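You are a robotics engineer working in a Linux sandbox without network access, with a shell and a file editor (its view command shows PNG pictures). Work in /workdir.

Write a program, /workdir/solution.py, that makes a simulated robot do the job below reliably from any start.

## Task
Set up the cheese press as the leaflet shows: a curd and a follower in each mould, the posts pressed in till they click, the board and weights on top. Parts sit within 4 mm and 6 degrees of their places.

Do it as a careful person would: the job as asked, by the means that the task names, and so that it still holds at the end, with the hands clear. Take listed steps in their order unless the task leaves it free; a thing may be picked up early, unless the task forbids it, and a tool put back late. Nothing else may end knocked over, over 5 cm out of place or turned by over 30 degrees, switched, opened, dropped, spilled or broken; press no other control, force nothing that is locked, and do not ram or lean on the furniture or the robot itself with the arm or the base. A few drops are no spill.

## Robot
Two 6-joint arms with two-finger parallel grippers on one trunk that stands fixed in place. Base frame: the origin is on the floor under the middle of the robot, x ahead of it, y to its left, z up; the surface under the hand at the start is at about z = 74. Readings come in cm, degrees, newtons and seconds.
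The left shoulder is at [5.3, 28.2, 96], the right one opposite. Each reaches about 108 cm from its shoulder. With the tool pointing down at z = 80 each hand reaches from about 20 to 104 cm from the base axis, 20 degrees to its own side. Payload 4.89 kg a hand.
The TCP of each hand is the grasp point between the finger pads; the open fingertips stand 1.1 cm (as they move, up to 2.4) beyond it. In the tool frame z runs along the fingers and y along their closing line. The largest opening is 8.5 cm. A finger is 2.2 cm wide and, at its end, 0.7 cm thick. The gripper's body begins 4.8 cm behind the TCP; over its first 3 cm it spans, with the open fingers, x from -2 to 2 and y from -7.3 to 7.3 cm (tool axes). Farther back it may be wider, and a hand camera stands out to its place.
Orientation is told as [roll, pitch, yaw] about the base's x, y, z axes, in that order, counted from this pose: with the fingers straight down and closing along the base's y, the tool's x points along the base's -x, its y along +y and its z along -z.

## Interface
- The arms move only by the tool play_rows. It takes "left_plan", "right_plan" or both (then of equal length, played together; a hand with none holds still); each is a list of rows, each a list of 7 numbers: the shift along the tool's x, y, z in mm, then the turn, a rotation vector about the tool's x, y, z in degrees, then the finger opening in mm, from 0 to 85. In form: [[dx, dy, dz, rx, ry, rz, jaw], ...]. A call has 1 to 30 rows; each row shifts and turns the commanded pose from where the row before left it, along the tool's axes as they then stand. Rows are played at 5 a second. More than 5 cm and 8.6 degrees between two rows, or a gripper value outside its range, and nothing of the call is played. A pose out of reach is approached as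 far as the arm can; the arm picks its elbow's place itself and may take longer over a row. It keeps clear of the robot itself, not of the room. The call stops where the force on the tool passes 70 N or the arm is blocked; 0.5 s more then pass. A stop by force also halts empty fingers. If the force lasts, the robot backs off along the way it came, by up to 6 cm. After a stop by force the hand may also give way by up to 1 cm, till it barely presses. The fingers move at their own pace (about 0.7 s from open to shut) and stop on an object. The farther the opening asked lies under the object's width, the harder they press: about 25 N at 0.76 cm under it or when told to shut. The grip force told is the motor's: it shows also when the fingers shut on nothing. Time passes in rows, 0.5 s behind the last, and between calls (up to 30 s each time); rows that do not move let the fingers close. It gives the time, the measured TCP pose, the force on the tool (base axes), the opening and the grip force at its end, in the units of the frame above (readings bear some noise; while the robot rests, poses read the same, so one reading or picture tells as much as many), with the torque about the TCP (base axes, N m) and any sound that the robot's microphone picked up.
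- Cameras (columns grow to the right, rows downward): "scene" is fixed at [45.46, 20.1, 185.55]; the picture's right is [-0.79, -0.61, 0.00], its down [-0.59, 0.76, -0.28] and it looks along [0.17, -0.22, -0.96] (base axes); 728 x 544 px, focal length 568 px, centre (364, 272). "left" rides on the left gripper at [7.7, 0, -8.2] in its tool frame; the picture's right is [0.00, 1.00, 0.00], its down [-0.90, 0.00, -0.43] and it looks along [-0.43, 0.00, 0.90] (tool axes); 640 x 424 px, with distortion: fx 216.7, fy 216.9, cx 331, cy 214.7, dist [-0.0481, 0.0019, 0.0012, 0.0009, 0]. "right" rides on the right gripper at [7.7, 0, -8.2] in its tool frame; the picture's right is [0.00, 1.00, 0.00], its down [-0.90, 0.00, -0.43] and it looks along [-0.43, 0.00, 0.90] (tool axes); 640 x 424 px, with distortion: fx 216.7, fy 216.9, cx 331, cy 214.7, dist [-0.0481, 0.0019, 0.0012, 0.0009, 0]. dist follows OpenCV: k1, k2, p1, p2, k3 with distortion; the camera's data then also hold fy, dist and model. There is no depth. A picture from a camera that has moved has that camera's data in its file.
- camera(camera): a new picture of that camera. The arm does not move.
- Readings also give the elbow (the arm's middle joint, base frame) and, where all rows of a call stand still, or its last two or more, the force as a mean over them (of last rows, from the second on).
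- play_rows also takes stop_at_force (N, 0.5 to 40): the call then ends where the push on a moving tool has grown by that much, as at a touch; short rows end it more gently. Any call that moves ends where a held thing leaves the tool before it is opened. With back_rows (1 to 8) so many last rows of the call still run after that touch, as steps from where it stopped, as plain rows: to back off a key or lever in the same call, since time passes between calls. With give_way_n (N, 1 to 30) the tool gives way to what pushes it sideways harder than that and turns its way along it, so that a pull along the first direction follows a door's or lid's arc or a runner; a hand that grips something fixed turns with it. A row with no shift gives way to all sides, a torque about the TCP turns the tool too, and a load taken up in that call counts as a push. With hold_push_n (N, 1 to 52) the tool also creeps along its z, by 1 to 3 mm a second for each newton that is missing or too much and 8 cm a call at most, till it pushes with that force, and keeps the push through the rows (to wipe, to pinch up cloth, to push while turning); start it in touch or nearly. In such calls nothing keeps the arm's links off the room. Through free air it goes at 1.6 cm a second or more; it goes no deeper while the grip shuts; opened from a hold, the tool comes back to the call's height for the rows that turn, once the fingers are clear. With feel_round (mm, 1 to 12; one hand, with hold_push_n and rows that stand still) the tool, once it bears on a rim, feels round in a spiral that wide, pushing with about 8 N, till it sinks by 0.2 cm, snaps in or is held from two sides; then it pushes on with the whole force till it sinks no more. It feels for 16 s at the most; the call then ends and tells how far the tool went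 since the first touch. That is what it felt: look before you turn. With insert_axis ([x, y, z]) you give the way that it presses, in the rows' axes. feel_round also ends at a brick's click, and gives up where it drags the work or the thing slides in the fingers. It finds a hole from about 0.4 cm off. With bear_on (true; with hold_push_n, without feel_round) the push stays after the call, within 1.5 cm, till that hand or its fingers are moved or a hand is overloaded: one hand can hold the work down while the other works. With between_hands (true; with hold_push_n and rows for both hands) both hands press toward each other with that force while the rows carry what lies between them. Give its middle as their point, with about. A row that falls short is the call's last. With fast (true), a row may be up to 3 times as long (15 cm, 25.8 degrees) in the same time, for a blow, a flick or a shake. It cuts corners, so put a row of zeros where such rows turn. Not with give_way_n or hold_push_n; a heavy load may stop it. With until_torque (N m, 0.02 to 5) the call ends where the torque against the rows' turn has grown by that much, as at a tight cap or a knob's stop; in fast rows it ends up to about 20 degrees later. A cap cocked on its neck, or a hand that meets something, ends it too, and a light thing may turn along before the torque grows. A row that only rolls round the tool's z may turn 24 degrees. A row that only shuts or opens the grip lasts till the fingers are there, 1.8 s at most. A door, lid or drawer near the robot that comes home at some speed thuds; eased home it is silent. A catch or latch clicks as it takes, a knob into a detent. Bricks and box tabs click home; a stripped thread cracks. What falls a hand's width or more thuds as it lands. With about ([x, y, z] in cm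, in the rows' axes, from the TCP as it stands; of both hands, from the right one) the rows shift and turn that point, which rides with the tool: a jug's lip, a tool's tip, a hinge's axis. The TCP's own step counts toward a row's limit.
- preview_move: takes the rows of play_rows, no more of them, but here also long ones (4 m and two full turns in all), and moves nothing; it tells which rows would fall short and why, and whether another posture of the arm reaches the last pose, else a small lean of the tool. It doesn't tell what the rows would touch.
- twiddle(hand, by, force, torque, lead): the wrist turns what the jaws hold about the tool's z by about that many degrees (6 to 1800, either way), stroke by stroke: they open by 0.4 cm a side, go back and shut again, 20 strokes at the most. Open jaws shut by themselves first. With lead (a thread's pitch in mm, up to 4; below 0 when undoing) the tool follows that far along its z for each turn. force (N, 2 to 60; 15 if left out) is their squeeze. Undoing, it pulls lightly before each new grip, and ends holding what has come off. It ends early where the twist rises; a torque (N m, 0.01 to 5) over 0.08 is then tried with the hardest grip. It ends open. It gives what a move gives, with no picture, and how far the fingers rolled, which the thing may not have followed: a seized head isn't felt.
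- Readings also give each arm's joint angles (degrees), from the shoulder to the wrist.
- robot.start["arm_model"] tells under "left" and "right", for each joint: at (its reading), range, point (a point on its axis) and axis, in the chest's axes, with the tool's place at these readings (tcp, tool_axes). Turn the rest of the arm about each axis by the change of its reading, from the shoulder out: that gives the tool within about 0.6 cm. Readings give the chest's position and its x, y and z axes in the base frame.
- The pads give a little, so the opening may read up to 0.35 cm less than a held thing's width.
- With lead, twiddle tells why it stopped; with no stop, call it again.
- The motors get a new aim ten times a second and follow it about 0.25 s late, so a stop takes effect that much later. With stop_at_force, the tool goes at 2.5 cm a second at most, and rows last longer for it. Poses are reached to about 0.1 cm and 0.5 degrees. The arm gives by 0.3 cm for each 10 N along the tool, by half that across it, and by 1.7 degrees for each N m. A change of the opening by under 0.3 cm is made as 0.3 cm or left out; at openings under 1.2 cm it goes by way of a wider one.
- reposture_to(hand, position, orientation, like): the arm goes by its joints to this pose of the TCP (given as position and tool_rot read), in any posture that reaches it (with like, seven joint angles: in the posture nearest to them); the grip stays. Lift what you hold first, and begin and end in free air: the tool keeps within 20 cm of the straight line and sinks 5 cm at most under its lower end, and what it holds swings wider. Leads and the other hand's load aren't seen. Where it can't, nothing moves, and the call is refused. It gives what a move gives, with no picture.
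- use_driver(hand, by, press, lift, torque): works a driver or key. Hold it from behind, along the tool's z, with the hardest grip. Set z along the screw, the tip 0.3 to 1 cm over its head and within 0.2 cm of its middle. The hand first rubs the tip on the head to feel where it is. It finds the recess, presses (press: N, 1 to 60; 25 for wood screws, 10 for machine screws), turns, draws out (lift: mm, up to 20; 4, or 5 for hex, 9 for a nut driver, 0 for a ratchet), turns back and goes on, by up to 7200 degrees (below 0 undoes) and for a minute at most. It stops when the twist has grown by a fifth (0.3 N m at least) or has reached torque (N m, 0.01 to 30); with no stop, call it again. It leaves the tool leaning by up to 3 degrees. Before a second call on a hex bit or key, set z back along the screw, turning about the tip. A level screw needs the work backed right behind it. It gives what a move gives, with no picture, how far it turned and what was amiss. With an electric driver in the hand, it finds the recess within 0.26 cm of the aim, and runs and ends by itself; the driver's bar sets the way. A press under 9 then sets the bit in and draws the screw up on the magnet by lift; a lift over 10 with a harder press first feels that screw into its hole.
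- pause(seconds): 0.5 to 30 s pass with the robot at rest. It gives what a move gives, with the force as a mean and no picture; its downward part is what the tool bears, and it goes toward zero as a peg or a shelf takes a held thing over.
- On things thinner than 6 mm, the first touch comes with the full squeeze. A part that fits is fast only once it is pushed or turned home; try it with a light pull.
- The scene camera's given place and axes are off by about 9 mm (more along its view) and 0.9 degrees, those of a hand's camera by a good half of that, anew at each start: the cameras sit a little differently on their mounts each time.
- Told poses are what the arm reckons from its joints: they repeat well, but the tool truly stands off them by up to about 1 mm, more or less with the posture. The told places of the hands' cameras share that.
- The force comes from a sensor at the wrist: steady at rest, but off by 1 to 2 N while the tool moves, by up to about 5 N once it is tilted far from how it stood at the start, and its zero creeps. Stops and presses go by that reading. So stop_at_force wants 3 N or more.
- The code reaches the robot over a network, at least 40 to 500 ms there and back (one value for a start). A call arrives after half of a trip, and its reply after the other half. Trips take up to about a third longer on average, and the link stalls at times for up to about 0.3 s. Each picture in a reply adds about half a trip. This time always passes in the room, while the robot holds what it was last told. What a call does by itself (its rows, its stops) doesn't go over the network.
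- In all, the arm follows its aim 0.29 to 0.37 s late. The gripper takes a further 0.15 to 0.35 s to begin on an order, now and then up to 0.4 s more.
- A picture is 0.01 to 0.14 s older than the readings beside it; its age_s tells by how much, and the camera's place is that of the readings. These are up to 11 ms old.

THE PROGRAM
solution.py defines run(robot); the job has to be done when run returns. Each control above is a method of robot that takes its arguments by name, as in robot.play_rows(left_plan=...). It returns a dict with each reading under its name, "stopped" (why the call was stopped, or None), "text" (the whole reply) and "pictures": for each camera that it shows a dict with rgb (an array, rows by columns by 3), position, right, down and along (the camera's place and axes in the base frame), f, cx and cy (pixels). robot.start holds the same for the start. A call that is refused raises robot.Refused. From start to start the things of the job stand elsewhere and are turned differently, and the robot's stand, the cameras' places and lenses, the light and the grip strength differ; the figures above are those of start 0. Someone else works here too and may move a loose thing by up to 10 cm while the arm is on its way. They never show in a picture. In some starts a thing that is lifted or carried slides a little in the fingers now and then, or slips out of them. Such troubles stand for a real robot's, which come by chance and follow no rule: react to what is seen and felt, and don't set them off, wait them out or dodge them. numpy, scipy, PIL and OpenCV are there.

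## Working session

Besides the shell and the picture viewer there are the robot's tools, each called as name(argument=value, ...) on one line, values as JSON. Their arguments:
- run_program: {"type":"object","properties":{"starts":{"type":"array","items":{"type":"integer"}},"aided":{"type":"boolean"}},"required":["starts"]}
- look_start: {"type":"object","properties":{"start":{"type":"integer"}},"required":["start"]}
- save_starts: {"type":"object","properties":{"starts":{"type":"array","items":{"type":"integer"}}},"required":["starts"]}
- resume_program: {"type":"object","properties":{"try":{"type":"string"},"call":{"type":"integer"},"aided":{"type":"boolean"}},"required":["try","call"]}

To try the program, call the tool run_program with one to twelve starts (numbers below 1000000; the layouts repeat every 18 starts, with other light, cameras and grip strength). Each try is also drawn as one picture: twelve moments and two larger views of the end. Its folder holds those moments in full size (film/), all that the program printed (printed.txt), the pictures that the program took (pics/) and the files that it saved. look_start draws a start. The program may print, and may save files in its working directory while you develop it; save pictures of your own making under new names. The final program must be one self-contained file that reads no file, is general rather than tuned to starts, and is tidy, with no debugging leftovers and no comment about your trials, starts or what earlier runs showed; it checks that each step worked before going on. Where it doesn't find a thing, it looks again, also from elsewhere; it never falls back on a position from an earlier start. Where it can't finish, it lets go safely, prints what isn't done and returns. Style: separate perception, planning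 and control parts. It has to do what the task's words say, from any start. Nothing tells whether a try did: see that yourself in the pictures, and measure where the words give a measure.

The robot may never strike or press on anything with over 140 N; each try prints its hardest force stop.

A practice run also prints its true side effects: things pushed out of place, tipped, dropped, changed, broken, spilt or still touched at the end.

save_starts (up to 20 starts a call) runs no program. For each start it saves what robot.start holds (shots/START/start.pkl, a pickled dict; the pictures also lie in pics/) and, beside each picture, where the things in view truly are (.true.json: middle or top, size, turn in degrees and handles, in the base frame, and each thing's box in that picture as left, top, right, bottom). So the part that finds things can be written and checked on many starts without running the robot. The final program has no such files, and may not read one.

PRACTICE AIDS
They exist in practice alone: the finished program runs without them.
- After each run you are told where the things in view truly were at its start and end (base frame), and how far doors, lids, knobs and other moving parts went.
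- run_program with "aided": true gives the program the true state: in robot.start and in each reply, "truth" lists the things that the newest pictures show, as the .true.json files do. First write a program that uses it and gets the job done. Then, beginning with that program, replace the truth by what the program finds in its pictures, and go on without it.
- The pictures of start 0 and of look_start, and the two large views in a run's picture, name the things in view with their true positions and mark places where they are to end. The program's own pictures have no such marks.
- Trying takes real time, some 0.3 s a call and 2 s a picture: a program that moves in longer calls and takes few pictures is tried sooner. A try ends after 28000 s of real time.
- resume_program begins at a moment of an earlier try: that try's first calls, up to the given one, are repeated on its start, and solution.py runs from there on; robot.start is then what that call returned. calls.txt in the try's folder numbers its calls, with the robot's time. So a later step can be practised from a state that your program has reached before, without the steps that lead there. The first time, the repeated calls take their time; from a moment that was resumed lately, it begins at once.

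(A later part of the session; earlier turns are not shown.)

```bash
cd /workdir; sed -n 1,470p src/b_perception.py
```

```text
# =============================================================================
# Perception
# =============================================================================

@dataclass(eq=False)
class Thing:
    shape: Shape
    pose: np.ndarray
    match: float = 0.0      # share of its edges that the last pictures bore out
    shown: float = 0.0      # how many of its edge points they should have shown
    misses: tuple = ()      # closing lines with which the fingers have failed to take it

    @property
    def middle(self):
        return apply(self.pose, self.shape.middle)

    @property
    def fallen(self):
        return tilt(self.pose) > 5 or self.pose[2, 3] > TABLE_Z + 1.3

    @property
    def refuted(self):
        return self.shown > 40 and self.match < 0.38

    def distance(self, points):
        return self.shape.distance(apply(inverse(self.pose), points))


def ramp(value, low, high):
    return np.clip((value - low) / (high - low), 0, 1)


def greyness(red, blue):
    return ramp(red, 0.07, 0.14) * ramp(red, 0.40, 0.31) * ramp(blue, -0.16, -0.08)


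# Each colour as a function of redness, blueness and brightness against the table's green.
COLOURS = {
    "table": lambda r, b, v: ramp(abs(r), 0.12, 0.07) * ramp(abs(b), 0.16, 0.10),
    "wood": lambda r, b, v: ramp(r, 0.10, 0.18) * ramp(b, -0.04, -0.10),
    "brown": lambda r, b, v: ramp(r - b, 0.30, 0.90),
    "deep brown": lambda r, b, v: ramp(r - b, 0.58, 0.80),
    "blue": lambda r, b, v: ramp(b - r, 0.18, 0.45),
    "steel": lambda r, b, v: greyness(r, b) * ramp(b, -0.04, 0.04),
    "white": lambda r, b, v: greyness(r, b) * (0.6 + 0.4 * ramp(v, -0.3, 0.1)),
    "paper": lambda r, b, v: greyness(r, b + 0.08),
    "cream": lambda r, b, v: (ramp(r, 0.08, 0.16) * ramp(r, 0.42, 0.33) * ramp(b, -0.24, -0.16)
                              * ramp(v - 2 * b, -0.35, -0.05)),
    "iron": lambda r, b, v: ramp(r + b, 0.10, 0.24) * ramp(b, -0.02, 0.06) * ramp(v, 0.0, -0.35),
}
STRICTER = {POST: "deep brown", PEG_ROW: "deep brown"}
# The mix of red, green and blue in which a top face stands out from its surroundings.
CHANNELS = {"wood": (0.8, 0.2, 0.0), "steel": (0.3, 0.0, 0.7)}


def log_colour(rgb):
    level = np.log(cv2.GaussianBlur(rgb.astype(np.float32), (0, 0), 0.8) + 8)
    return np.dstack([level[..., 0] - level[..., 1], level[..., 2] - level[..., 1], level[..., 1]])


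def table_colour(colour):
    """The typical colour of the green table top in a picture, or None if little of it shows."""
    red, blue, level = colour[::3, ::3].transpose(2, 0, 1)
    green = (red < -0.13) & (red > -0.6) & (blue > -0.3) & (blue < 0.03) & (level > 3.8)
    return np.median(colour[::3, ::3][green], axis=0) if green.mean() > 0.03 else None


class View:
    """A picture with its camera. mount corrects the camera's told pose."""

    def __init__(self, picture, mount, usual_green=None):
        left, _, right = np.linalg.svd(np.array([picture[k] for k in ("right", "down", "along")]).T)
        self.told = frame(left @ right, picture["position"])
        self.pose = self.told @ mount
        self.focal = np.array([picture["f"], picture.get("fy", picture["f"])])
        self.centre = np.array([picture["cx"], picture["cy"]]) - 0.5
        self.lens = picture.get("dist", np.zeros(5))
        self.rgb = cv2.GaussianBlur(np.asarray(picture["rgb"], np.float32), (0, 0), 0.6)
        colour = log_colour(np.asarray(picture["rgb"]))
        greens = (table_colour(colour), usual_green, np.median(colour, axis=(0, 1)))
        self.green = next(green for green in greens if green is not None)
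        self.colour = colour - self.green
        self.tool = None        # for a hand's camera: the tool's pose
        self.gripper = []       # and the gripper, as a thing that hides others
        self._cues = {}

    def cue(self, colour):
        """For each pixel, how well it fits this colour (0 to 1)."""
        if colour not in self._cues:
            self._cues[colour] = COLOURS[colour](*self.colour.transpose(2, 0, 1)).astype(np.float32)
        return self._cues[colour]

    def project(self, points):
        local = apply(inverse(self.pose), points)
        depth = np.maximum(local[..., 2], 0.01)
        x, y = local[..., 0] / depth, local[..., 1] / depth
        k1, k2, p1, p2, k3 = self.lens
        r2 = np.minimum(x * x + y * y, 6.0)
        gain = 1 + r2 * (k1 + r2 * (k2 + r2 * k3)) + np.clip(2 * (p1 * y + p2 * x), -0.1, 0.1)
        return np.stack([x * gain + p2 * r2, y * gain + p1 * r2], -1) * self.focal + self.centre

    def holds(self, pixels, border=3):
        return np.all((pixels > border) & (pixels < np.array(self.rgb.shape[1::-1]) - border), -1)

    def hidden(self, points, things):
        """Which points lie behind or in any of the things."""
        eye, hidden = self.pose[:3, 3], np.zeros(len(points), bool)
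        sights = (points - eye) / norm(points - eye)[:, None]
        for thing in things:
            way = thing.middle - eye
            near = ~hidden & (way @ way - (sights @ way) ** 2 < thing.shape.span ** 2)
            if near.any():
                start, ends = (apply(inverse(thing.pose), at) for at in (eye, points[near]))
                hidden[near] = np.any([pierces(start, ends, faces, 0.12)
                                       for faces in thing.shape.faces], axis=0)
        return hidden

    def sees(self, points, others):
        """Which points lie in the picture, hidden neither by the gripper nor by other things."""
        seen = self.holds(self.project(points))
        seen[seen] = ~self.hidden(points[seen], [*self.gripper, *others])
        return seen


def sample(image, pixels):
    pixels = np.clip(pixels, -9999, 9999).astype(np.float32)
    return cv2.remap(image, pixels[..., 0], pixels[..., 1], cv2.INTER_LINEAR,
                     borderMode=cv2.BORDER_REPLICATE)


def pierces(eye, ends, faces, margin):
    """Which lines of sight pass through a convex piece before they get to their ends."""
    start = faces[:, :3] @ eye + faces[:, 3] - margin
    rate = (ends - eye) @ faces[:, :3].T + 1e-12
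    crossing = -start / rate
    enter = np.where(rate < 0, crossing, 0).max(axis=1)
    leave = np.where(rate > 0, crossing, 1).min(axis=1)
    return np.maximum(enter, 0) < np.minimum(leave, 1 - 3 * abs(margin) / norm(ends - eye))


def silhouette(view, solid, pose):
    """Points on the outline of a convex piece, with the outward directions in the picture."""
    pixels = view.project(apply(pose, solid))
    hull = cv2.convexHull(np.clip(pixels, -2000, 2000).astype(np.float32), returnPoints=False)[:, 0]
    hull = np.append(hull, hull[0])
    sides = np.diff(pixels[hull], axis=0)
    run = np.append(0, np.cumsum(norm(sides) + 1e-9))
    at = np.linspace(0, run[-1], int(np.clip(run[-1] / 2.5, 8, 200)), endpoint=False)
    side = np.searchsorted(run, at, "right") - 1
    share = (at - run[side]) / np.diff(run)[side]
    depth = np.maximum(apply(inverse(view.pose) @ pose, solid)[hull, 2], 0.01)
    share = (share * depth[side] / (share * depth[side] + (1 - share) * depth[side + 1]))[:, None]
    points = solid[hull[side]] * (1 - share) + solid[hull[side + 1]] * share
    return points, sides[side, ::-1] * [1, -1] / np.diff(run)[side, None]


def top_edge(view, edge, pose):
    """Outward directions in the picture for an edge of the top face, and a weight for each."""
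    points, steps = edge
    pixels = view.project(apply(pose, points))
    along = view.project(apply(pose, points + 0.01 * np.cross(UP, steps))) - pixels
    across = view.project(apply(pose, points + 0.01 * steps)) - pixels
    normals = along[:, ::-1] * [1, -1] / (norm(along)[:, None] + 1e-12)
    spacing = norm(along) * 100 * norm(points[1] - points[0])
    return normals * np.sign((normals * across).sum(1))[:, None], np.minimum(spacing / 2, 1)


def model_edges(view, shape, pose):
    """The edges that a shape shows: points, directions, weights, and which are top edges."""
    eye = apply(inverse(pose), view.pose[:3, 3])
    found = []
    if not shape.rims:
        for index, solid in enumerate(shape.solids):
            points, normals = silhouette(view, solid, pose)
            found.append((points, normals, np.ones(len(points)), False, index))
    for edge in shape.rims + shape.holes:
        normals, weights = top_edge(view, edge, pose)
        sight = eye - edge[0]
        weights *= sight[:, 2] > 0.15 * norm(sight)
        if any(edge is rim for rim in shape.rims) and shape.colour == "wood":
            feet = edge[0] * [1, 1, 0] + shape.foot * UP
            low, high = view.project(apply(pose, [feet, edge[0]]))
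            flank = ((low - high) * normals).sum(1)
            found.append((feet, normals, weights * (flank > 0.2) * ramp(flank, 14, 5), False, 0))
            weights *= np.where((flank > 0.2) & (flank < 3.5), 0.1, 1)    # two edges blur into one
        found.append((edge[0], normals, weights, True, 0))
    for points, _, weights, _, own in found:
        for index, faces in enumerate(shape.faces):
            if index != own:
                weights *= ~pierces(eye, points, faces, -0.02)
                if not shape.rims:
                    weights *= ~pierces(eye, 2 * points - eye, faces, -0.02)
    points, normals, weights = (np.concatenate([part[k] for part in found]) for k in range(3))
    on_top = np.concatenate([np.full(len(part[0]), part[3]) for part in found])
    return points, normals, weights, on_top


def find_edges(view, shape, pixels, normals, on_top, reach):
    """Searches along each direction for the shape's edge; gives its offset and its strength."""
    offsets = np.arange(-reach - 2, reach + 2.1, 0.5)
    lines = pixels[:, None] + offsets[:, None] * normals[:, None]
    aside = (normals[:, ::-1] * [1, -1])[:, None]
    rgb = sum(sample(view.rgb, lines + k * aside) for k in (-1, 0, 1)) / 3
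    cue = sample(view.cue(shape.colour), lines)
    drop = (rgb[:, 3:-5] - rgb[:, 5:-3]) / (rgb.mean(axis=(1, 2), keepdims=True) + 30)
    inside, outside = np.maximum(cue[:, :-8], cue[:, 2:-6]), cue[:, 8:]
    top = on_top[:, None]
    channel = CHANNELS.get(shape.colour, (0.33, 0.34, 0.33))
    slope = np.where(top, np.maximum(drop @ channel, 0), norm(drop) / 1.5)
    strength = slope * np.where(top, 0.3 + 0.7 * inside, inside * (1 - 0.75 * outside))
    offsets = offsets[4:-4]
    peak = np.zeros_like(slope, bool)
    peak[:, 1:-1] = (slope[:, 1:-1] >= slope[:, :-2]) & (slope[:, 1:-1] > slope[:, 2:])
    merit = np.sqrt(strength) * peak * np.exp(-0.5 * (offsets / reach) ** 2)
    rows, best = np.arange(len(pixels)), np.clip(merit.argmax(1), 1, len(offsets) - 2)
    before, at, after = (slope[rows, best + k] for k in (-1, 0, 1))
    fine = np.clip(0.25 * (after - before) / (2 * at - before - after + 1e-9), -0.25, 0.25)
    return offsets[best] + fine, ramp(strength[rows, best] * peak[rows, best], 0.004, 0.02)


@dataclass
class Edges:
    """A thing's edges as measured in one view."""
    points: np.ndarray      # on the model, in the base frame
    gains: np.ndarray       # pixels that the model's edge moves for each cm
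    offsets: np.ndarray     # pixels from the model's edge to the picture's
    visible: np.ndarray     # the weight that each point would have if its edge were plain
    weights: np.ndarray

    @property
    def hits(self):
        return self.weights * ramp(abs(self.offsets), 1.6, 0.8)

    def slopes(self, pivot):
        """How the edges move as the thing shifts along and turns about the pivot's axes."""
        lever = np.cross(self.points - pivot[:3, 3], self.gains)
        return np.c_[self.gains @ pivot[:3, :3], np.radians(lever @ pivot[:3, :3])]

    def trust(self, reach):
        return self.weights / (1 + (self.offsets / (0.3 * reach)) ** 2) ** 2


def measure_edges(view, shape, pose, others, reach):
    points, normals, weights, on_top = model_edges(view, shape, pose)
    points = apply(pose, points)
    weights = weights * view.sees(points, others)
    pixels = view.project(points)
    offsets, strength = find_edges(view, shape, pixels, normals, on_top, reach)
    gains = np.stack([((view.project(points + step) - pixels) * normals).sum(1) * 100
                      for step in np.eye(3) * 0.01], axis=1)
    return Edges(points, gains, offsets, weights, weights * strength)


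def borne_out(measured):
    """The share of the expected edges that the pictures show at their places."""
    hits = sum(edges.hits.sum() for edges in measured)
    return hits / max(sum(edges.visible.sum() for edges in measured), 12.0)


def without(thing, things):
    return [other for other in things if other is not thing]


ON_TABLE = (3, 3, 0.001, 0.01, 0.01, 10)
NUDGED = (0.2, 0.2, 0.001, 0.01, 0.01, 1)
ANYHOW = (3, 3, 1, 15, 15, 15)
FIXED = (0.01,) * 6
NARROW = (4, 3, 2, 2)
WIDE = (10, 7, 5) + NARROW[1:]
WIDER = (20, 16, 12) + WIDE
WIDEST = (36, 30, 24) + WIDER


def fit(views, thing, others=(), spread=ON_TABLE, reaches=WIDE, pivot=None):
    """Fits a thing's pose to the edges in the views and returns it as a new Thing.

    spread tells how far it may be off along and about the pivot's axes.
    """
    pivot = shift(*thing.middle) if pivot is None else pivot
    others = without(thing, others)
    stiffness, step, pose = np.diag(1 / np.square(spread)), np.zeros(6), thing.pose
    for reach in reaches:
        normal, pull = stiffness.copy(), -stiffness @ step
        for view in views:
            edges = measure_edges(view, thing.shape, pose, others, reach)
            slopes = edges.slopes(pivot @ shift(*step[:3]))
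            weighted = slopes.T * edges.trust(reach) / (0.5 * reach) ** 2
            normal += weighted @ slopes
            pull += weighted @ edges.offsets
        step += np.linalg.solve(normal, pull)
        pose = pivot @ small_move(step) @ inverse(pivot) @ thing.pose
    measured = [measure_edges(view, thing.shape, pose, others, 2) for view in views]
    return Thing(thing.shape, pose, borne_out(measured), sum(e.visible.sum() for e in measured))


def fit_mount(views, things, others, spread, reaches):
    """Fits how a camera sits on its mount, along with the poses of the things that it saw.

    Corrects the views, and returns the mount, the things, and how well each view agrees.
    """
    mount, poses = inverse(views[0].told) @ views[0].pose, [thing.pose for thing in things]
    stiffness = np.diag(1 / np.square([0.7] * 6 + list(spread) * len(things)))
    total = np.r_[mount[:3, 3], rotation_vector(mount), np.zeros(6 * len(things))]
    for reach in reaches:
        normal, pull, agreement = stiffness.copy(), -stiffness @ total, []
        for view in views:
            measured = [measure_edges(view, thing.shape, pose, others, reach)
                        for thing, pose in zip(things, poses)]
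            agreement.append(borne_out(measured))
            for index, edges in enumerate(measured):
                slopes = np.zeros((len(edges.points), len(total)))
                slopes[:, :6] = -edges.slopes(view.pose)
                slopes[:, 6 * index + 6:6 * index + 12] = edges.slopes(shift(*poses[index][:3, 3]))
                weighted = slopes.T * edges.trust(reach) / (0.5 * reach) ** 2
                normal += weighted @ slopes
                pull += weighted @ edges.offsets
        steps = np.linalg.solve(normal, pull).reshape(-1, 6)
        total += steps.ravel()
        mount = mount @ small_move(steps[0])
        poses = [frame((turn(*step[3:]) @ pose)[:3, :3], pose[:3, 3] + step[:3])
                 for pose, step in zip(poses, steps[1:])]
        for view in views:
            view.pose = view.told @ mount
    return mount, [Thing(t.shape, pose) for t, pose in zip(things, poses)], agreement


@lru_cache(maxsize=None)
def inner_points(shape):
    """Points spread through a shape's inside."""
    points = np.random.default_rng(0).uniform(shape.corners.min(0), shape.corners.max(0), (900, 3))
    return points[shape.distance(points) < -0.15][:120]


def colour_share(view, thing, others, colour=None):
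    """The share of a thing that shows in its own or the given colour; None if mostly hidden."""
    points = apply(thing.pose, inner_points(thing.shape))
    seen = view.sees(points, without(thing, others))
    if seen.mean() < 0.4:
        return None
    cue = view.cue(colour or thing.shape.colour)
    return float(sample(cue, view.project(points[seen])[None]).mean())


class Chart:
    """A view redrawn as a map of a level plane."""
    CELL = 0.3

    def __init__(self, view, low, high, z):
        self.view, self.low, self.z = view, np.asarray(low, float), z
        xs, ys = (np.arange(a, b, self.CELL) for a, b in zip(low, high))
        self.points = np.stack(np.meshgrid(xs, ys, [z]), axis=-1)[:, :, 0]
        self.pixels = view.project(self.points)
        self.seen = view.holds(self.pixels, 0)

    def cue(self, colour):
        return sample(self.view.cue(colour), self.pixels) * self.seen

    def fill(self, outline):
        return cv2.fillConvexPoly(np.zeros(self.seen.shape, np.uint8),
                                  ((outline - self.low) / self.CELL).astype(np.int32), 1)

    def cells(self, points):
        """The cells behind which these points appear."""
        eye = self.view.pose[:3, 3]
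        scale = (eye[2] - self.z) / np.maximum(eye[2] - points[..., 2:], 0.5)
        return (eye[:2] + (points[..., :2] - eye[:2]) * scale - self.low) / self.CELL

    def draw(self, things, size=None, corner=(0, 0)):
        image = np.zeros(self.seen.shape if size is None else size, np.uint8)
        for thing in things:
            for solid in thing.shape.solids:
                cells = (self.cells(apply(thing.pose, solid)) - corner) * 8
                cv2.fillConvexPoly(image, cv2.convexHull(cells.astype(np.int32)), 1, shift=3)
        return image

    def slide(self, cue, thing, reach):
        """Slides the thing's silhouette over the cue; gives the best overlap and that pose."""
        cells, room = self.cells(apply(thing.pose, thing.shape.corners)), int(reach / self.CELL)
        corner = np.floor(cells.min(0)).astype(int) - 4
        size = np.minimum(np.ceil(cells.max(0)).astype(int) + 5 - corner, 300)
        inside = self.draw([thing], size[::-1], corner)
        band = cv2.dilate(inside, cv2.getStructuringElement(cv2.MORPH_ELLIPSE, (7, 7))) - inside
        template = (inside / max(inside.sum(), 1) - 0.6 * band / max(band.sum(), 1))
        move = np.float32([[1, 0, room - corner[0]], [0, 1, room - corner[1]]])
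        window = cv2.warpAffine(cue, move, tuple(int(n) for n in size + 2 * room))
        _, score, _, at = cv2.minMaxLoc(
            cv2.matchTemplate(window, template.astype(np.float32), cv2.TM_CCORR))
        return score, shift(*(np.array(at) - room) * self.CELL) @ thing.pose


def find_table(view):
    """The corners of the table top's outline."""
    chart = Chart(view, (10, -110), (160, 110), TABLE_Z)
    green = cv2.morphologyEx((chart.cue("table") > 0.5).astype(np.uint8), cv2.MORPH_OPEN,
                             np.ones((5, 5), np.uint8))
    _, labels, stats, _ = cv2.connectedComponentsWithStats(cv2.dilate(green, np.ones((7, 7))))
    areas = stats[1:, cv2.CC_STAT_AREA]
    large = np.isin(labels, 1 + np.flatnonzero(areas > 0.15 * areas.max())) & (green > 0)
    return cv2.convexHull(chart.points[large][:, :2].astype(np.float32))[:, 0]


def inset(outline, point):
    """How far a point lies inside an outline."""
    return cv2.pointPolygonTest(outline, (float(point[0]), float(point[1])), True)


def resting(shape, attitude, at=(0, 0)):
    """The pose in which a shape lies on the table so turned, with its middle over a point."""
    middle = apply(attitude, shape.middle)
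    lowest = apply(attitude, shape.corners)[:, 2].min()
    return shift(at[0] - middle[0], at[1] - middle[1], TABLE_Z - lowest) @ attitude


def find_leaflet(view, table):
    """The leaflet's stand, found by the patch of the table that it hides; or None."""
    chart = Chart(view, table.min(0), table.max(0), TABLE_Z)
    cue = (chart.cue("paper") - chart.cue("table")) * chart.fill(table)
    column, row = cv2.minMaxLoc(cv2.GaussianBlur(cue, (0, 0), 6 / chart.CELL))[3]
    at, yaw = chart.points[row, column], 0
    for reach, step in ((18, 8), (6, 2), (2, 0.5)):
        overlap, pose = max(
            (chart.slide(cue, Thing(LEAFLET, resting(LEAFLET, turn(z=yaw + k * step), at)), reach)
             for k in range(-5, 6)), key=lambda guess: guess[0])
        at, yaw = pose[:3, 3], heading(pose)
    return Thing(LEAFLET, pose, overlap) if overlap > 0.4 else None


def distinct(things, least, points=None):
    """The things, best first, without those that lie within a distance of a better one."""
    kept = []
    for thing in sorted(things, key=lambda thing: -thing.match):
        marks = thing.shape.corners if points is None else points
        poses = [aligned(thing.shape.period, thing.pose, other.pose) for other in kept]
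        if all(norm(apply(pose, marks) - apply(thing.pose, marks)).max() > least for pose in poses):
            kept.append(thing)
    return kept


def search(view, shape, table, known, around=None):
    """All places where the view shows this shape standing on the table, best first."""
    low, high = (table.min(0) - 8, table.max(0) + 8) if around is None else (
        around[:2] - 16 - shape.radius, around[:2] + 16 + shape.radius)
    chart = Chart(view, low, high, TABLE_Z + min(shape.height / 2, 3))
    on_table = chart.fill(table)
    cue = (chart.cue(shape.colour) * (1 - chart.draw(known + view.gripper))
           * cv2.dilate(on_table, np.ones((9, 9))))
    girth, reach = min(np.ptp(shape.solids[0], axis=0)[:2]), 0.6 * shape.radius
    mass = cv2.GaussianBlur(cue * on_table, (0, 0), 0.25 * girth / chart.CELL)
    found = []
    for _ in range(8 if shape.period else 60):
        _, most, _, cell = cv2.minMaxLoc(mass)
        if most < 0.4:
            break
        cv2.circle(mass, cell, int(1.4 * reach / chart.CELL), 0, -1)
        guesses = [Thing(shape, resting(shape, turn(z=angle), chart.points[cell[::-1]]))
                   for angle in np.arange(0, shape.period or 1, 5)]
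        overlap, pose = max((chart.slide(cue, guess, reach) for guess in guesses),
                            key=lambda slid: slid[0])
        if overlap > 0.3:
            thing = fit([view], Thing(shape, pose), known, reaches=(6, 4, 3, 2))
            thing.match *= np.sqrt(overlap * (colour_share(view, thing, known) or 0))
            found += [thing] if inset(table, thing.middle) > -1 else []
    return distinct(found, 0.8 * girth, shape.middle)


def evidence(view, points, shape, table, known):
    """How much a view speaks for a new thing of this shape at each point, and how much against.

    Its colour says nothing before the floor, the leaflet or a known thing that looks alike.
    """
```

```bash
cd /workdir; sed -n 471,920p src/b_perception.py
```

```text
    eye, sides = view.pose[:3, 3], ConvexHull(table).equations
    behind = eye + (points - eye) * (eye[2] - TABLE_Z) / np.maximum(eye[2] - points[:, 2:], 0.5)
    alike = [thing for thing in known if thing.shape.colour in (shape.colour, "paper")]
    unlike = [thing for thing in known if thing not in alike and thing.shape is not BASE]
    telling = ((behind[:, :2] @ sides[:, :2].T + sides[:, 2]).max(1) < 0) & (
        ~view.hidden(behind, alike) | (view.hidden(behind, unlike) & (shape is BOARD)))
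    pixels = np.rint(view.project(points)).astype(int)
    seen = view.sees(points, known)
    cue = view.cue(STRICTER.get(shape, shape.colour))[pixels[:, 1] * seen, pixels[:, 0] * seen]
    return seen * cue * telling, seen * (1 - cue)


def likely_places(views, shape, table, known, count=10):
    """Points above the table at which the views agree best on something new of a shape's colour."""
    low, high = np.append(table.min(0), TABLE_Z + 0.8), np.append(table.max(0), TABLE_Z + 24)
    cell = 0.6 if shape in (POST, PEG_ROW) else 1.0
    grid = np.stack(np.meshgrid(*map(np.arange, low, high, [cell] * 3), indexing="ij"), axis=-1)
    columns, colour = grid.reshape(-1, grid.shape[2], 3), STRICTER.get(shape, shape.colour)
    votes = sum(sample(view.cue(colour), view.project(columns)) > 0.5 for view in views)
    points = columns[votes > 1]
    for thing in known:
        near = norm(points - thing.middle) < thing.shape.span
        points = np.vstack([points[~near], points[near][thing.distance(points[near]) > 0.4]])
    support, denial = np.sum([evidence(view, points, shape, table, known) for view in views], 0)
    values = support / (support + denial + 1)
    for _ in range(count):
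        if values.max(initial=0) > 0.4:
            place = points[values.argmax()]
            values *= norm(points - place) > max(5, shape.span)
            yield place


@lru_cache(maxsize=None)
def skin(shape):
    """Points spread over a shape's surface, counted from its middle, and their normals."""
    area = sum(ConvexHull(solid).area for solid in shape.solids)
    points = surface_points(shape.solids, np.sqrt(area / 220))
    normals = np.stack([shape.distance(points + step) - shape.distance(points - step)
                        for step in 0.1 * np.eye(3)], axis=1)
    return points - shape.middle, normals / np.maximum(norm(normals), 0.1)[:, None]


def cover(views, shape, place, table, known, count=32):
    """Poses near a place in which a shape covers most of what is new in the views, best first."""
    charts = [Chart(view, place[:2] - 2.5 * shape.span, place[:2] + 2.5 * shape.span, place[2])
              for view in views]
    maps = [np.float32(evidence(chart.view, chart.points.reshape(-1, 3), shape, table, known))
            .reshape(2, *chart.seen.shape) for chart in charts]

    def covered(turns, middles, blur):
        points, normals = (part @ turns.swapaxes(1, 2) for part in skin(shape))
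        points, total = points + middles[:, None], 0.0
        for chart, (support, denial) in zip(charts, maps):
            gain = cv2.GaussianBlur(support - ramp(blur, 0.5, 0.1) * denial, (0, 0),
                                    blur / chart.CELL)
            sights = chart.view.pose[:3, 3] - middles
            facing = np.maximum(normals @ (sights / norm(sights)[:, None])[..., None], 0)[..., 0]
            total += (facing * sample(gain, chart.cells(points))).mean(1)
        return total - 0.05 * np.maximum(TABLE_Z - blur - points[..., 2].min(1), 0)

    random, tries = np.random.default_rng(0), np.linspace(0, 1, 10)
    turns, middles = Rotation.random(count, random_state=0).as_matrix(), np.tile(place, (count, 1))
    freedom = np.linspace(0.1, 2, count * len(tries))[:, None]
    for size in np.geomspace(0.5 * shape.span, 0.15, 45):
        steps = (random.normal(0, size, (count, len(tries), 6)) * tries[:, None]).reshape(-1, 6)
        nudges = Rotation.from_rotvec(steps[:, 3:] * freedom / shape.span).as_matrix()
        turns = nudges @ turns.repeat(len(tries), axis=0)
        middles = middles.repeat(len(tries), axis=0) + steps[:, :3]
        scores = covered(turns, middles, size / 3)
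        best = scores.reshape(count, -1).argmax(1) + np.arange(count) * len(tries)
        turns, middles, scores = turns[best], middles[best], scores[best]
    return distinct([Thing(shape, frame(*pose) @ shift(*-shape.middle), score)
                     for *pose, score in zip(turns, middles, scores)], 0.25 * shape.span)


def upended(thing):
    body = inner_points(thing.shape)[:, 2].mean() if thing.shape.period else thing.shape.middle[2]
    return Thing(thing.shape, thing.pose @ shift(z=2 * body) @ turn(y=180))


def shaken(thing, random):
    span = thing.shape.span
    step = small_move(random.normal(0, [0.12 * span] * 3 + [170 / span] * 3))
    return Thing(thing.shape, shift(*thing.middle) @ step @ shift(*-thing.middle) @ thing.pose)


def right_way_round(views, thing, others):
    """Fits a thing anew with either end first, and keeps the way that its ends bear out."""
    def agreement(guess):
        total = 0.0
        for view in views:
            edges = measure_edges(view, guess.shape, guess.pose, others, 2)
            ends = abs((edges.points - guess.middle) @ guess.pose[:3, 2]) > guess.shape.height / 3
            total += ends @ (edges.weights * np.exp(-2 * edges.offsets ** 2) - 0.35 * edges.visible)
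        return total

    others = without(thing, others)
    ways = (thing, upended(thing)) if thing.shape in (POST, MOULD) else (thing,)
    shifts = np.arange(-2, 2.1, 0.5) if thing.shape is POST else (0.0,)
    return max((fit(views, Thing(way.shape, way.pose @ shift(z=z)), others, ANYHOW, (5,) + NARROW)
                for way in ways for z in shifts), key=agreement)


def clash(one, other):
    """Whether the middle of either thing lies well inside the other."""
    return any(b.distance(apply(a.pose, inner_points(a.shape).mean(0))) < -0.45
               for a, b in ((one, other), (other, one)))


def has_room(thing, others):
    """Whether a thing can be where it is, neither in the table nor in something solid."""
    points = apply(thing.pose, inner_points(thing.shape))
    solid = [other for other in others if other.shape not in HOLLOW or other.shape is thing.shape]
    return (points[:, 2].min() > TABLE_Z - 0.3
            and all((other.distance(points) < -0.1).mean() < 0.12 for other in solid))


def nearest_views(views, point):
    return sorted(views, key=lambda view: norm(view.pose[:2, 3] - point[:2]))[:5]


def guess_poses(views, shape, table, known):
    """Groups of guesses at a stray part's pose, one group for each of the likeliest places."""
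    if shape is BOARD:
        for guesses in islice(guess_poses(views, PEG_ROW, table, known), 2):
            yield [Thing(BOARD, way.pose) for pegs in guesses for way in (pegs, upended(pegs))
                   if tilt(way.pose) < 90]
    groups = {}
    for place in likely_places(views, shape, table, known):
        best, *others = cover(nearest_views(views, place), shape, place, table, known)[:12]
        upright = swing(best.pose[:3, 2], UP) @ frame(best.pose[:3, :3]) @ shift(*-shape.middle)
        groups[best] = [best, *others, *(Thing(shape, shift(*middle) @ upright)
                                         for middle in np.linspace(place, best.middle, 3))]
    yield from (groups[best] for best in distinct(groups, 2.5, shape.middle)[:4])


def find_stray(views, shape, table, known):
    """A part that may stand, lie or lean anywhere, from views from all round; or None."""
    @lru_cache(maxsize=None)
    def merit(thing):
        shares = [colour_share(view, thing, known) for view in views]
        shares = [share for share in shares if share is not None]
        level = abs(thing.pose[2, 3] - TABLE_Z) + tilt(thing.pose) < 0.1
        colour = np.sqrt(np.sum(shares) / (len(shares) + 0.3))
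        return has_room(thing, known) * (thing.match + 0.08 * level) * colour

    def best_of(guesses):
        """Fits the guesses in the nearest views and the best few, either way up, in all."""
        guesses = [upended(guess) if shape.rims and tilt(guess.pose) > 90 else guess
                   for guess in guesses]
        rough = [fit(nearest_views(views, guess.middle), guess, known, ANYHOW,
                     WIDER if shape.rims else WIDE) for guess in guesses]
        return max((fit(views, way, known, ANYHOW, (6, 5) + NARROW)
                    for thing in sorted(rough, key=lambda thing: -thing.match)[:3]
                    for way in (thing, upended(thing))), key=merit)

    known = known + [Thing(RAILS, thing.pose) for thing in known
                     if thing.shape is BASE and shape in (POST, BOARD)]
    found = [fit(nearest_views(views, thing.middle), thing, known, reaches=NARROW)
             for thing in search(views[0], shape, table, known)[:3] if shape is not POST]
    if max(map(merit, found), default=0) < 0.8:
        random = np.random.default_rng(0)
        for guesses in chain(guess_poses(views, shape, table, known), [[]] * 8):
            leads = sorted(found, key=merit)[-3:]
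            if guesses or leads:
                found.append(best_of(guesses or [shaken(lead, random) for lead in leads * 4]))
                if merit(found[-1]) > 0.75:
                    break
    best = max(found, key=merit, default=None)
    if best is None or merit(best) < 0.45:
        return None
    if shape in (POST, MOULD) and tilt(best.pose) > 0.1:
        return right_way_round(views, best, known)
    return upended(best) if shape in (CURD, WEIGHT) and tilt(best.pose) > 90 else best


def gap_to_front(views, base):
    """The base's pose, turned so that the gap between its rails lies on its -y side."""
    def rail_contrast(side):
        grid = np.stack(np.meshgrid(np.linspace(-1.2, 1.2, 7), side * np.linspace(3.4, 6.2, 15),
                                    [BASE_TOP + 0.3]), axis=-1)[:, :, 0]
        points = apply(base.pose, grid)
        profiles = [sample(view.rgb, view.project(points)).mean(axis=(1, 2))
                    for view in views if view.sees(points.reshape(-1, 3), []).all()]
        return np.median([(np.linspace(p[0], p[-1], 15) - p).max() for p in profiles] or [0])
    return base.pose if rail_contrast(1) > rail_contrast(-1) else base.pose @ turn(z=180)


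def best_fit(views, thing, others, ways):
    """Fits a thing in ever freer ways, each of which has to be clearly better to count."""
    best = fit(views, thing, others, *ways[0])
    for way in ways[1:]:
        if best.match < 0.8:
            other = fit(views, best, without(thing, others), *way)
            best = other if other.match > best.match + 0.12 + 3 / (other.shown + 1) else best
    return best


def locate(views, thing, others):
    """A thing's pose in close views, at or near where it was thought to be."""
    return best_fit(views, thing, others,
                    [(ON_TABLE, NARROW), (ON_TABLE, WIDE), (ON_TABLE, WIDER), (ANYHOW, WIDE)])


def slide_in_fingers(view, thing, others):
    """How far a held thing has sunk, judged by those of its edges that this would move."""
    def merit(depth):
        edges = measure_edges(view, thing.shape, shift(z=-depth) @ thing.pose, others, 2)
        telling = np.minimum(abs(edges.gains[:, 2]) / 8, 1) ** 2
        return (telling @ edges.hits) / max(telling @ edges.visible, 3) + 0.2 * (abs(depth) < 0.2)
    depths = np.arange(-0.35, 2.2, 0.07)
    depth = depths[np.convolve(list(map(merit, depths)), [1, 2, 3, 2, 1], "same").argmax()]
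    return depth if abs(depth) > 0.25 else 0.0


def squashed(load):
    """The shape of a held part: the fingers flatten a curd a little."""
    if load.shape is not CURD:
        return load.shape
    across = load.pose[1, :3]
    return replace(CURD, solids=[CURD.corners - 0.06 * np.outer(CURD.corners @ across, across)])


def locate_held(view, load, pads, others):
    """The pose in the tool frame of what the fingers hold. A post's slide does not show."""
    thing, pivot = Thing(squashed(load), view.tool @ load.pose), view.tool @ pads
    if load.shape is not POST:
        thing.pose = shift(z=-slide_in_fingers(view, thing, others)) @ thing.pose
    spread = (0.1, 0.1, 0.02, 0.5, 0.5, {BOARD: 5, PAN: 1}.get(load.shape, 0.01))
    found = fit([view], thing, others, spread, WIDE if load.shape is BOARD else NARROW, pivot)
    if found.match < 0.5:
        swivelled = [Thing(thing.shape, pivot @ turn(y=angle) @ inverse(pads) @ load.pose)
                     for angle in range(-24, 25, 6)]
        other = max((fit([view], guess, others, (0.1, 0.1, 0.1, 0.5, 5, spread[5]), WIDE, pivot)
                     for guess in swivelled), key=lambda guess: guess.match)
        found = other if other.match > max(found.match + 0.25, 0.6) else found
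    return replace(found, shape=load.shape, pose=inverse(view.tool) @ found.pose)


def is_gone(view, thing, others):
    """Whether the view shows that a thing is no longer at its place."""
    own, green = (colour_share(view, thing, others, colour) for colour in (None, "table"))
    if own is None or (own > 0.25 and green < 0.25):
        return False
    return fit([view], thing, others, reaches=NARROW).match < 0.4


def looks_empty(view, mould):
    """Whether a mould is dark and colourless where a curd's top should be; None if hidden."""
    eye = apply(inverse(mould.pose), view.pose[:3, 3])
    top = np.vstack([circle(radius, MOULD_FLOOR + CURD.height) for radius in (0.6, 1.2, 1.8)])
    mouth = top + (eye - top) * (MOULD.height - top[0, 2]) / (eye[2] - top[0, 2])
    top = top[(norm(mouth[:, :2]) < 2.5) & view.sees(apply(mould.pose, top), [])]
    if len(top) < 15:
        return None
    inside, rim = (np.median(sample(view.colour, view.project(apply(mould.pose, points))[None]), 1)
                   for points in (top, circle(2.89, MOULD.height)))
    _, yellower, darker = (rim - inside)[0]
    return bool(yellower < 0.09 and darker > 0.8)


@dataclass(eq=False)
class Seat:
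    """A place for a part, in the frame of the part that gives it its position."""
    shape: Shape
    offset: np.ndarray
    entry: float = 0.0          # how far above the seat the part first meets its guides
    support: "Seat" = None
    thing: Thing = None

    @property
    def pose(self):
        return self.offset if self.support is None else self.support.thing.pose @ self.offset

    def holds(self, thing):
        error = inverse(self.pose) @ thing.pose
        corners = apply(error, self.shape.corners[self.shape.corners[:, 2] == 0])
        play = 0.9 if self.shape is POST else 0.4       # an upright post that low is in its socket
        return (norm(error[:2, 3]) < play and corners[:, 2].max() < 0.35 and tilt(error) < 5
                and abs(wrap(heading(error), self.shape.period or 1)) < 5)

    def inspect(self, views, others):
        """The part as the views show it at this seat (or None), and whether it sits right."""
        thing = Thing(self.shape, self.pose)
        if self.shape is CURD and self.support is not None:
            return (None, False) if looks_empty(views[0], self.support.thing) else (thing, True)
        found = locate(views, thing, others)
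        if self.shape is PAN or len(views) > 1:
            free = fit(views, found, others, ANYHOW)
            found = found if self.holds(free) else free
        if found.match < 0.4:
            return None, False
        return found, self.support is None or self.holds(found)


def press_seats(base):
    """The seats of the press in the leaflet's order, the far ones of each kind first."""
    def remoteness(spot):
        return -norm(apply(base.thing.pose, [*spot, 0])[:2])

    pan = Seat(PAN, shift(z=BASE_TOP), 0.6, base)
    rings = sorted(((x, 0) for x in RINGS), key=remoteness)
    moulds = [Seat(MOULD, shift(*at, PAN_FLOOR), PAN.height - PAN_FLOOR, pan) for at in rings]
    fillings = [Seat(shape, shift(z=z), MOULD.height - z, mould) for shape, z in (
        (CURD, MOULD_FLOOR), (FOLLOWER, MOULD_FLOOR + CURD.height)) for mould in moulds]
    posts = [Seat(POST, shift(*at, BASE_TOP - TENON), TENON, base)
             for at in sorted(SOCKETS, key=remoteness)]
    stack = BASE_TOP + PAN_FLOOR + MOULD_FLOOR + CURD.height + FOLLOWER.height
    board = Seat(BOARD, shift(z=stack), BASE_TOP - TENON + POST.height - stack, base)
    weights = [Seat(WEIGHT, shift(x, 0, BOARD_TOP), BOARD.height - BOARD_TOP, board) for x in PEGS]
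    return [pan] + moulds + fillings + posts + [board] + weights


class Bench:
    """What is known of the table and the things on it."""

    def __init__(self, view):
        self.table = find_table(view)
        leaflet = find_leaflet(view, self.table)
        self.things = [leaflet] if leaflet else []
        self.base = Seat(BASE, np.eye(4))
        self.seats = []
        self.add_standing(view)

    def loose(self, *shapes):
        seated = [seat.thing for seat in self.seats]
        return [thing for thing in self.things if thing.shape in shapes and thing not in seated]

    def due(self):
        """The vacant seats of the kind that is next."""
        vacant = [seat for seat in self.seats if seat.thing is None]
        return [seat for seat in vacant if seat.shape is vacant[0].shape]

    def missing(self):
        return [shape for shape, count in STOCK.items()
                if sum(thing.shape is shape for thing in self.things) < count]

    def move(self, thing, pose):
        """Notes a new pose for a thing and for all that stands on it."""
        change = pose @ inverse(thing.pose)
        for seat in self.seats:
            if seat.thing is not None and seat.support.thing is thing:
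                self.move(seat.thing, change @ seat.thing.pose)
        thing.pose = pose

    def drop_gone(self, view):
        """Forgets the loose parts that have left their places, and returns them."""
        parts = self.loose(*(seat.shape for seat in self.seats))
        gone = [thing for thing in parts if is_gone(view, thing, self.things)]
        self.things = [thing for thing in self.things if thing not in gone]
        return gone

    def add_standing(self, view):
        """Adds those of the missing things that stand in the view, the plainest first."""
        for least in (0.65, 0.35):
            found = [thing for shape in self.missing() if shape is not POST
                     for thing in search(view, shape, self.table, self.things)]
            for thing in sorted(found, key=lambda thing: -thing.match):
                if (thing.match > least and thing.shape in self.missing()
                        and not any(clash(thing, other) for other in self.things)):
                    self.add(thing)

    def add(self, thing):
        self.things.append(thing)
        if thing.shape is BASE:
            self.base.thing = thing
        if thing.shape is RACK and not any(other.shape is POST for other in self.things):
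            self.things += [Thing(POST, thing.pose @ shift(x, 0, RACK_TOP - TENON))
                            for x in RACK_SLOTS]

    def review(self, views):
        """Corrects the map from views from all round, and finds the parts that are missing."""
        for thing in self.loose(BASE, *(seat.shape for seat in self.seats)):
            found = locate(nearest_views(views, thing.middle), thing, self.things)
            if found.match > 0.5:
                self.move(thing, found.pose)
            elif found.refuted and thing.shape is not BASE:
                self.things.remove(thing)
        for seat in self.due():
            for thing in self.loose(seat.shape):
                if norm(thing.pose[:3, 3] - seat.pose[:3, 3]) < 1.5:
                    found, right = seat.inspect(nearest_views(views, thing.middle),
                                                without(thing, self.things))
                    if right:
                        seat.thing, thing.pose = thing, found.pose
        for shape in self.missing():
            while shape in self.missing() and self.add_stray(views, shape):
                pass

    def add_stray(self, views, shape):
        """Adds a part wherever it has got to, be it into a seat; tells whether it was found."""
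        due = [seat for seat in self.due() if seat.shape is shape]
        thing = None
        for seat in due if shape is CURD else ():
            verdicts = [looks_empty(view, seat.support.thing) for view in views]
            if verdicts.count(False) > verdicts.count(True):
                thing = Thing(CURD, seat.pose)
        stray = find_stray(views, shape, self.table, self.things)
        if stray is not None and not (thing and clash(thing, stray)):
            thing = stray
        if thing is None:
            return False
        self.add(thing)
        for seat in due:
            if seat.holds(thing):
                seat.thing = thing
        return True

    def follow_base(self, view):
        """Finds the base again if a view from afar shows that it was moved."""
        base = self.base.thing
        if base is None or not fit([view], base, self.things, reaches=NARROW[2:]).refuted:
            return
        others = [thing for thing in self.loose(*STOCK) if thing is not base]
        for found in search(view, BASE, self.table, others, around=base.middle)[:1]:
            self.move(base, aligned(BASE.period, base.pose, found.pose))

    def refit(self, view, seat, held=()):
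        """Corrects the press's pose from a close view; tells whether it is still about there."""
        fits = []
        for support in dict.fromkeys((self.base, seat.support)):
            freer = (ON_TABLE, WIDE) if support is self.base else (NUDGED, WIDE[1:])
            fits.append(best_fit([view], support.thing, [*self.things, *held],
                                 [(NUDGED, NARROW[2:]), freer]))
            if fits[-1].match > 0.5:
                self.move(support.thing, fits[-1].pose)
        return any(found.match > 0.5 for found in fits) or not any(found.refuted for found in fits)

    def free_spots(self, view, thing):
        """Places on the bare table where a thing could be set down, turned in various ways."""
        chart = Chart(view, self.table.min(0), self.table.max(0), TABLE_Z)
        bare = (chart.cue("table") > 0.3) | (cv2.dilate(chart.draw([thing]), np.ones((7, 7))) > 0)
        bare = cv2.morphologyEx(bare.astype(np.uint8), cv2.MORPH_CLOSE, np.ones((3, 3)))
        bare = cv2.erode(bare * chart.fill(self.table), np.ones((9, 9)), borderValue=0)
        ways = [turn(z=angle) for angle in np.arange(0, thing.shape.period or 1, 30)]
        if tilt(thing.pose) > 45 and thing.shape in LYING:
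            lying = [turn(z=angle) @ turn(y=LYING[thing.shape]) for angle in range(0, 360, 90)]
            ways = lying if thing.shape is POST else ways + lying
        spots = [resting(thing.shape, attitude, at)
                 for at in chart.points[::16, ::16][bare[::16, ::16] > 0] for attitude in ways]
        return [pose for pose in spots if bare[chart.draw([Thing(thing.shape, pose)]) > 0].all()]
```

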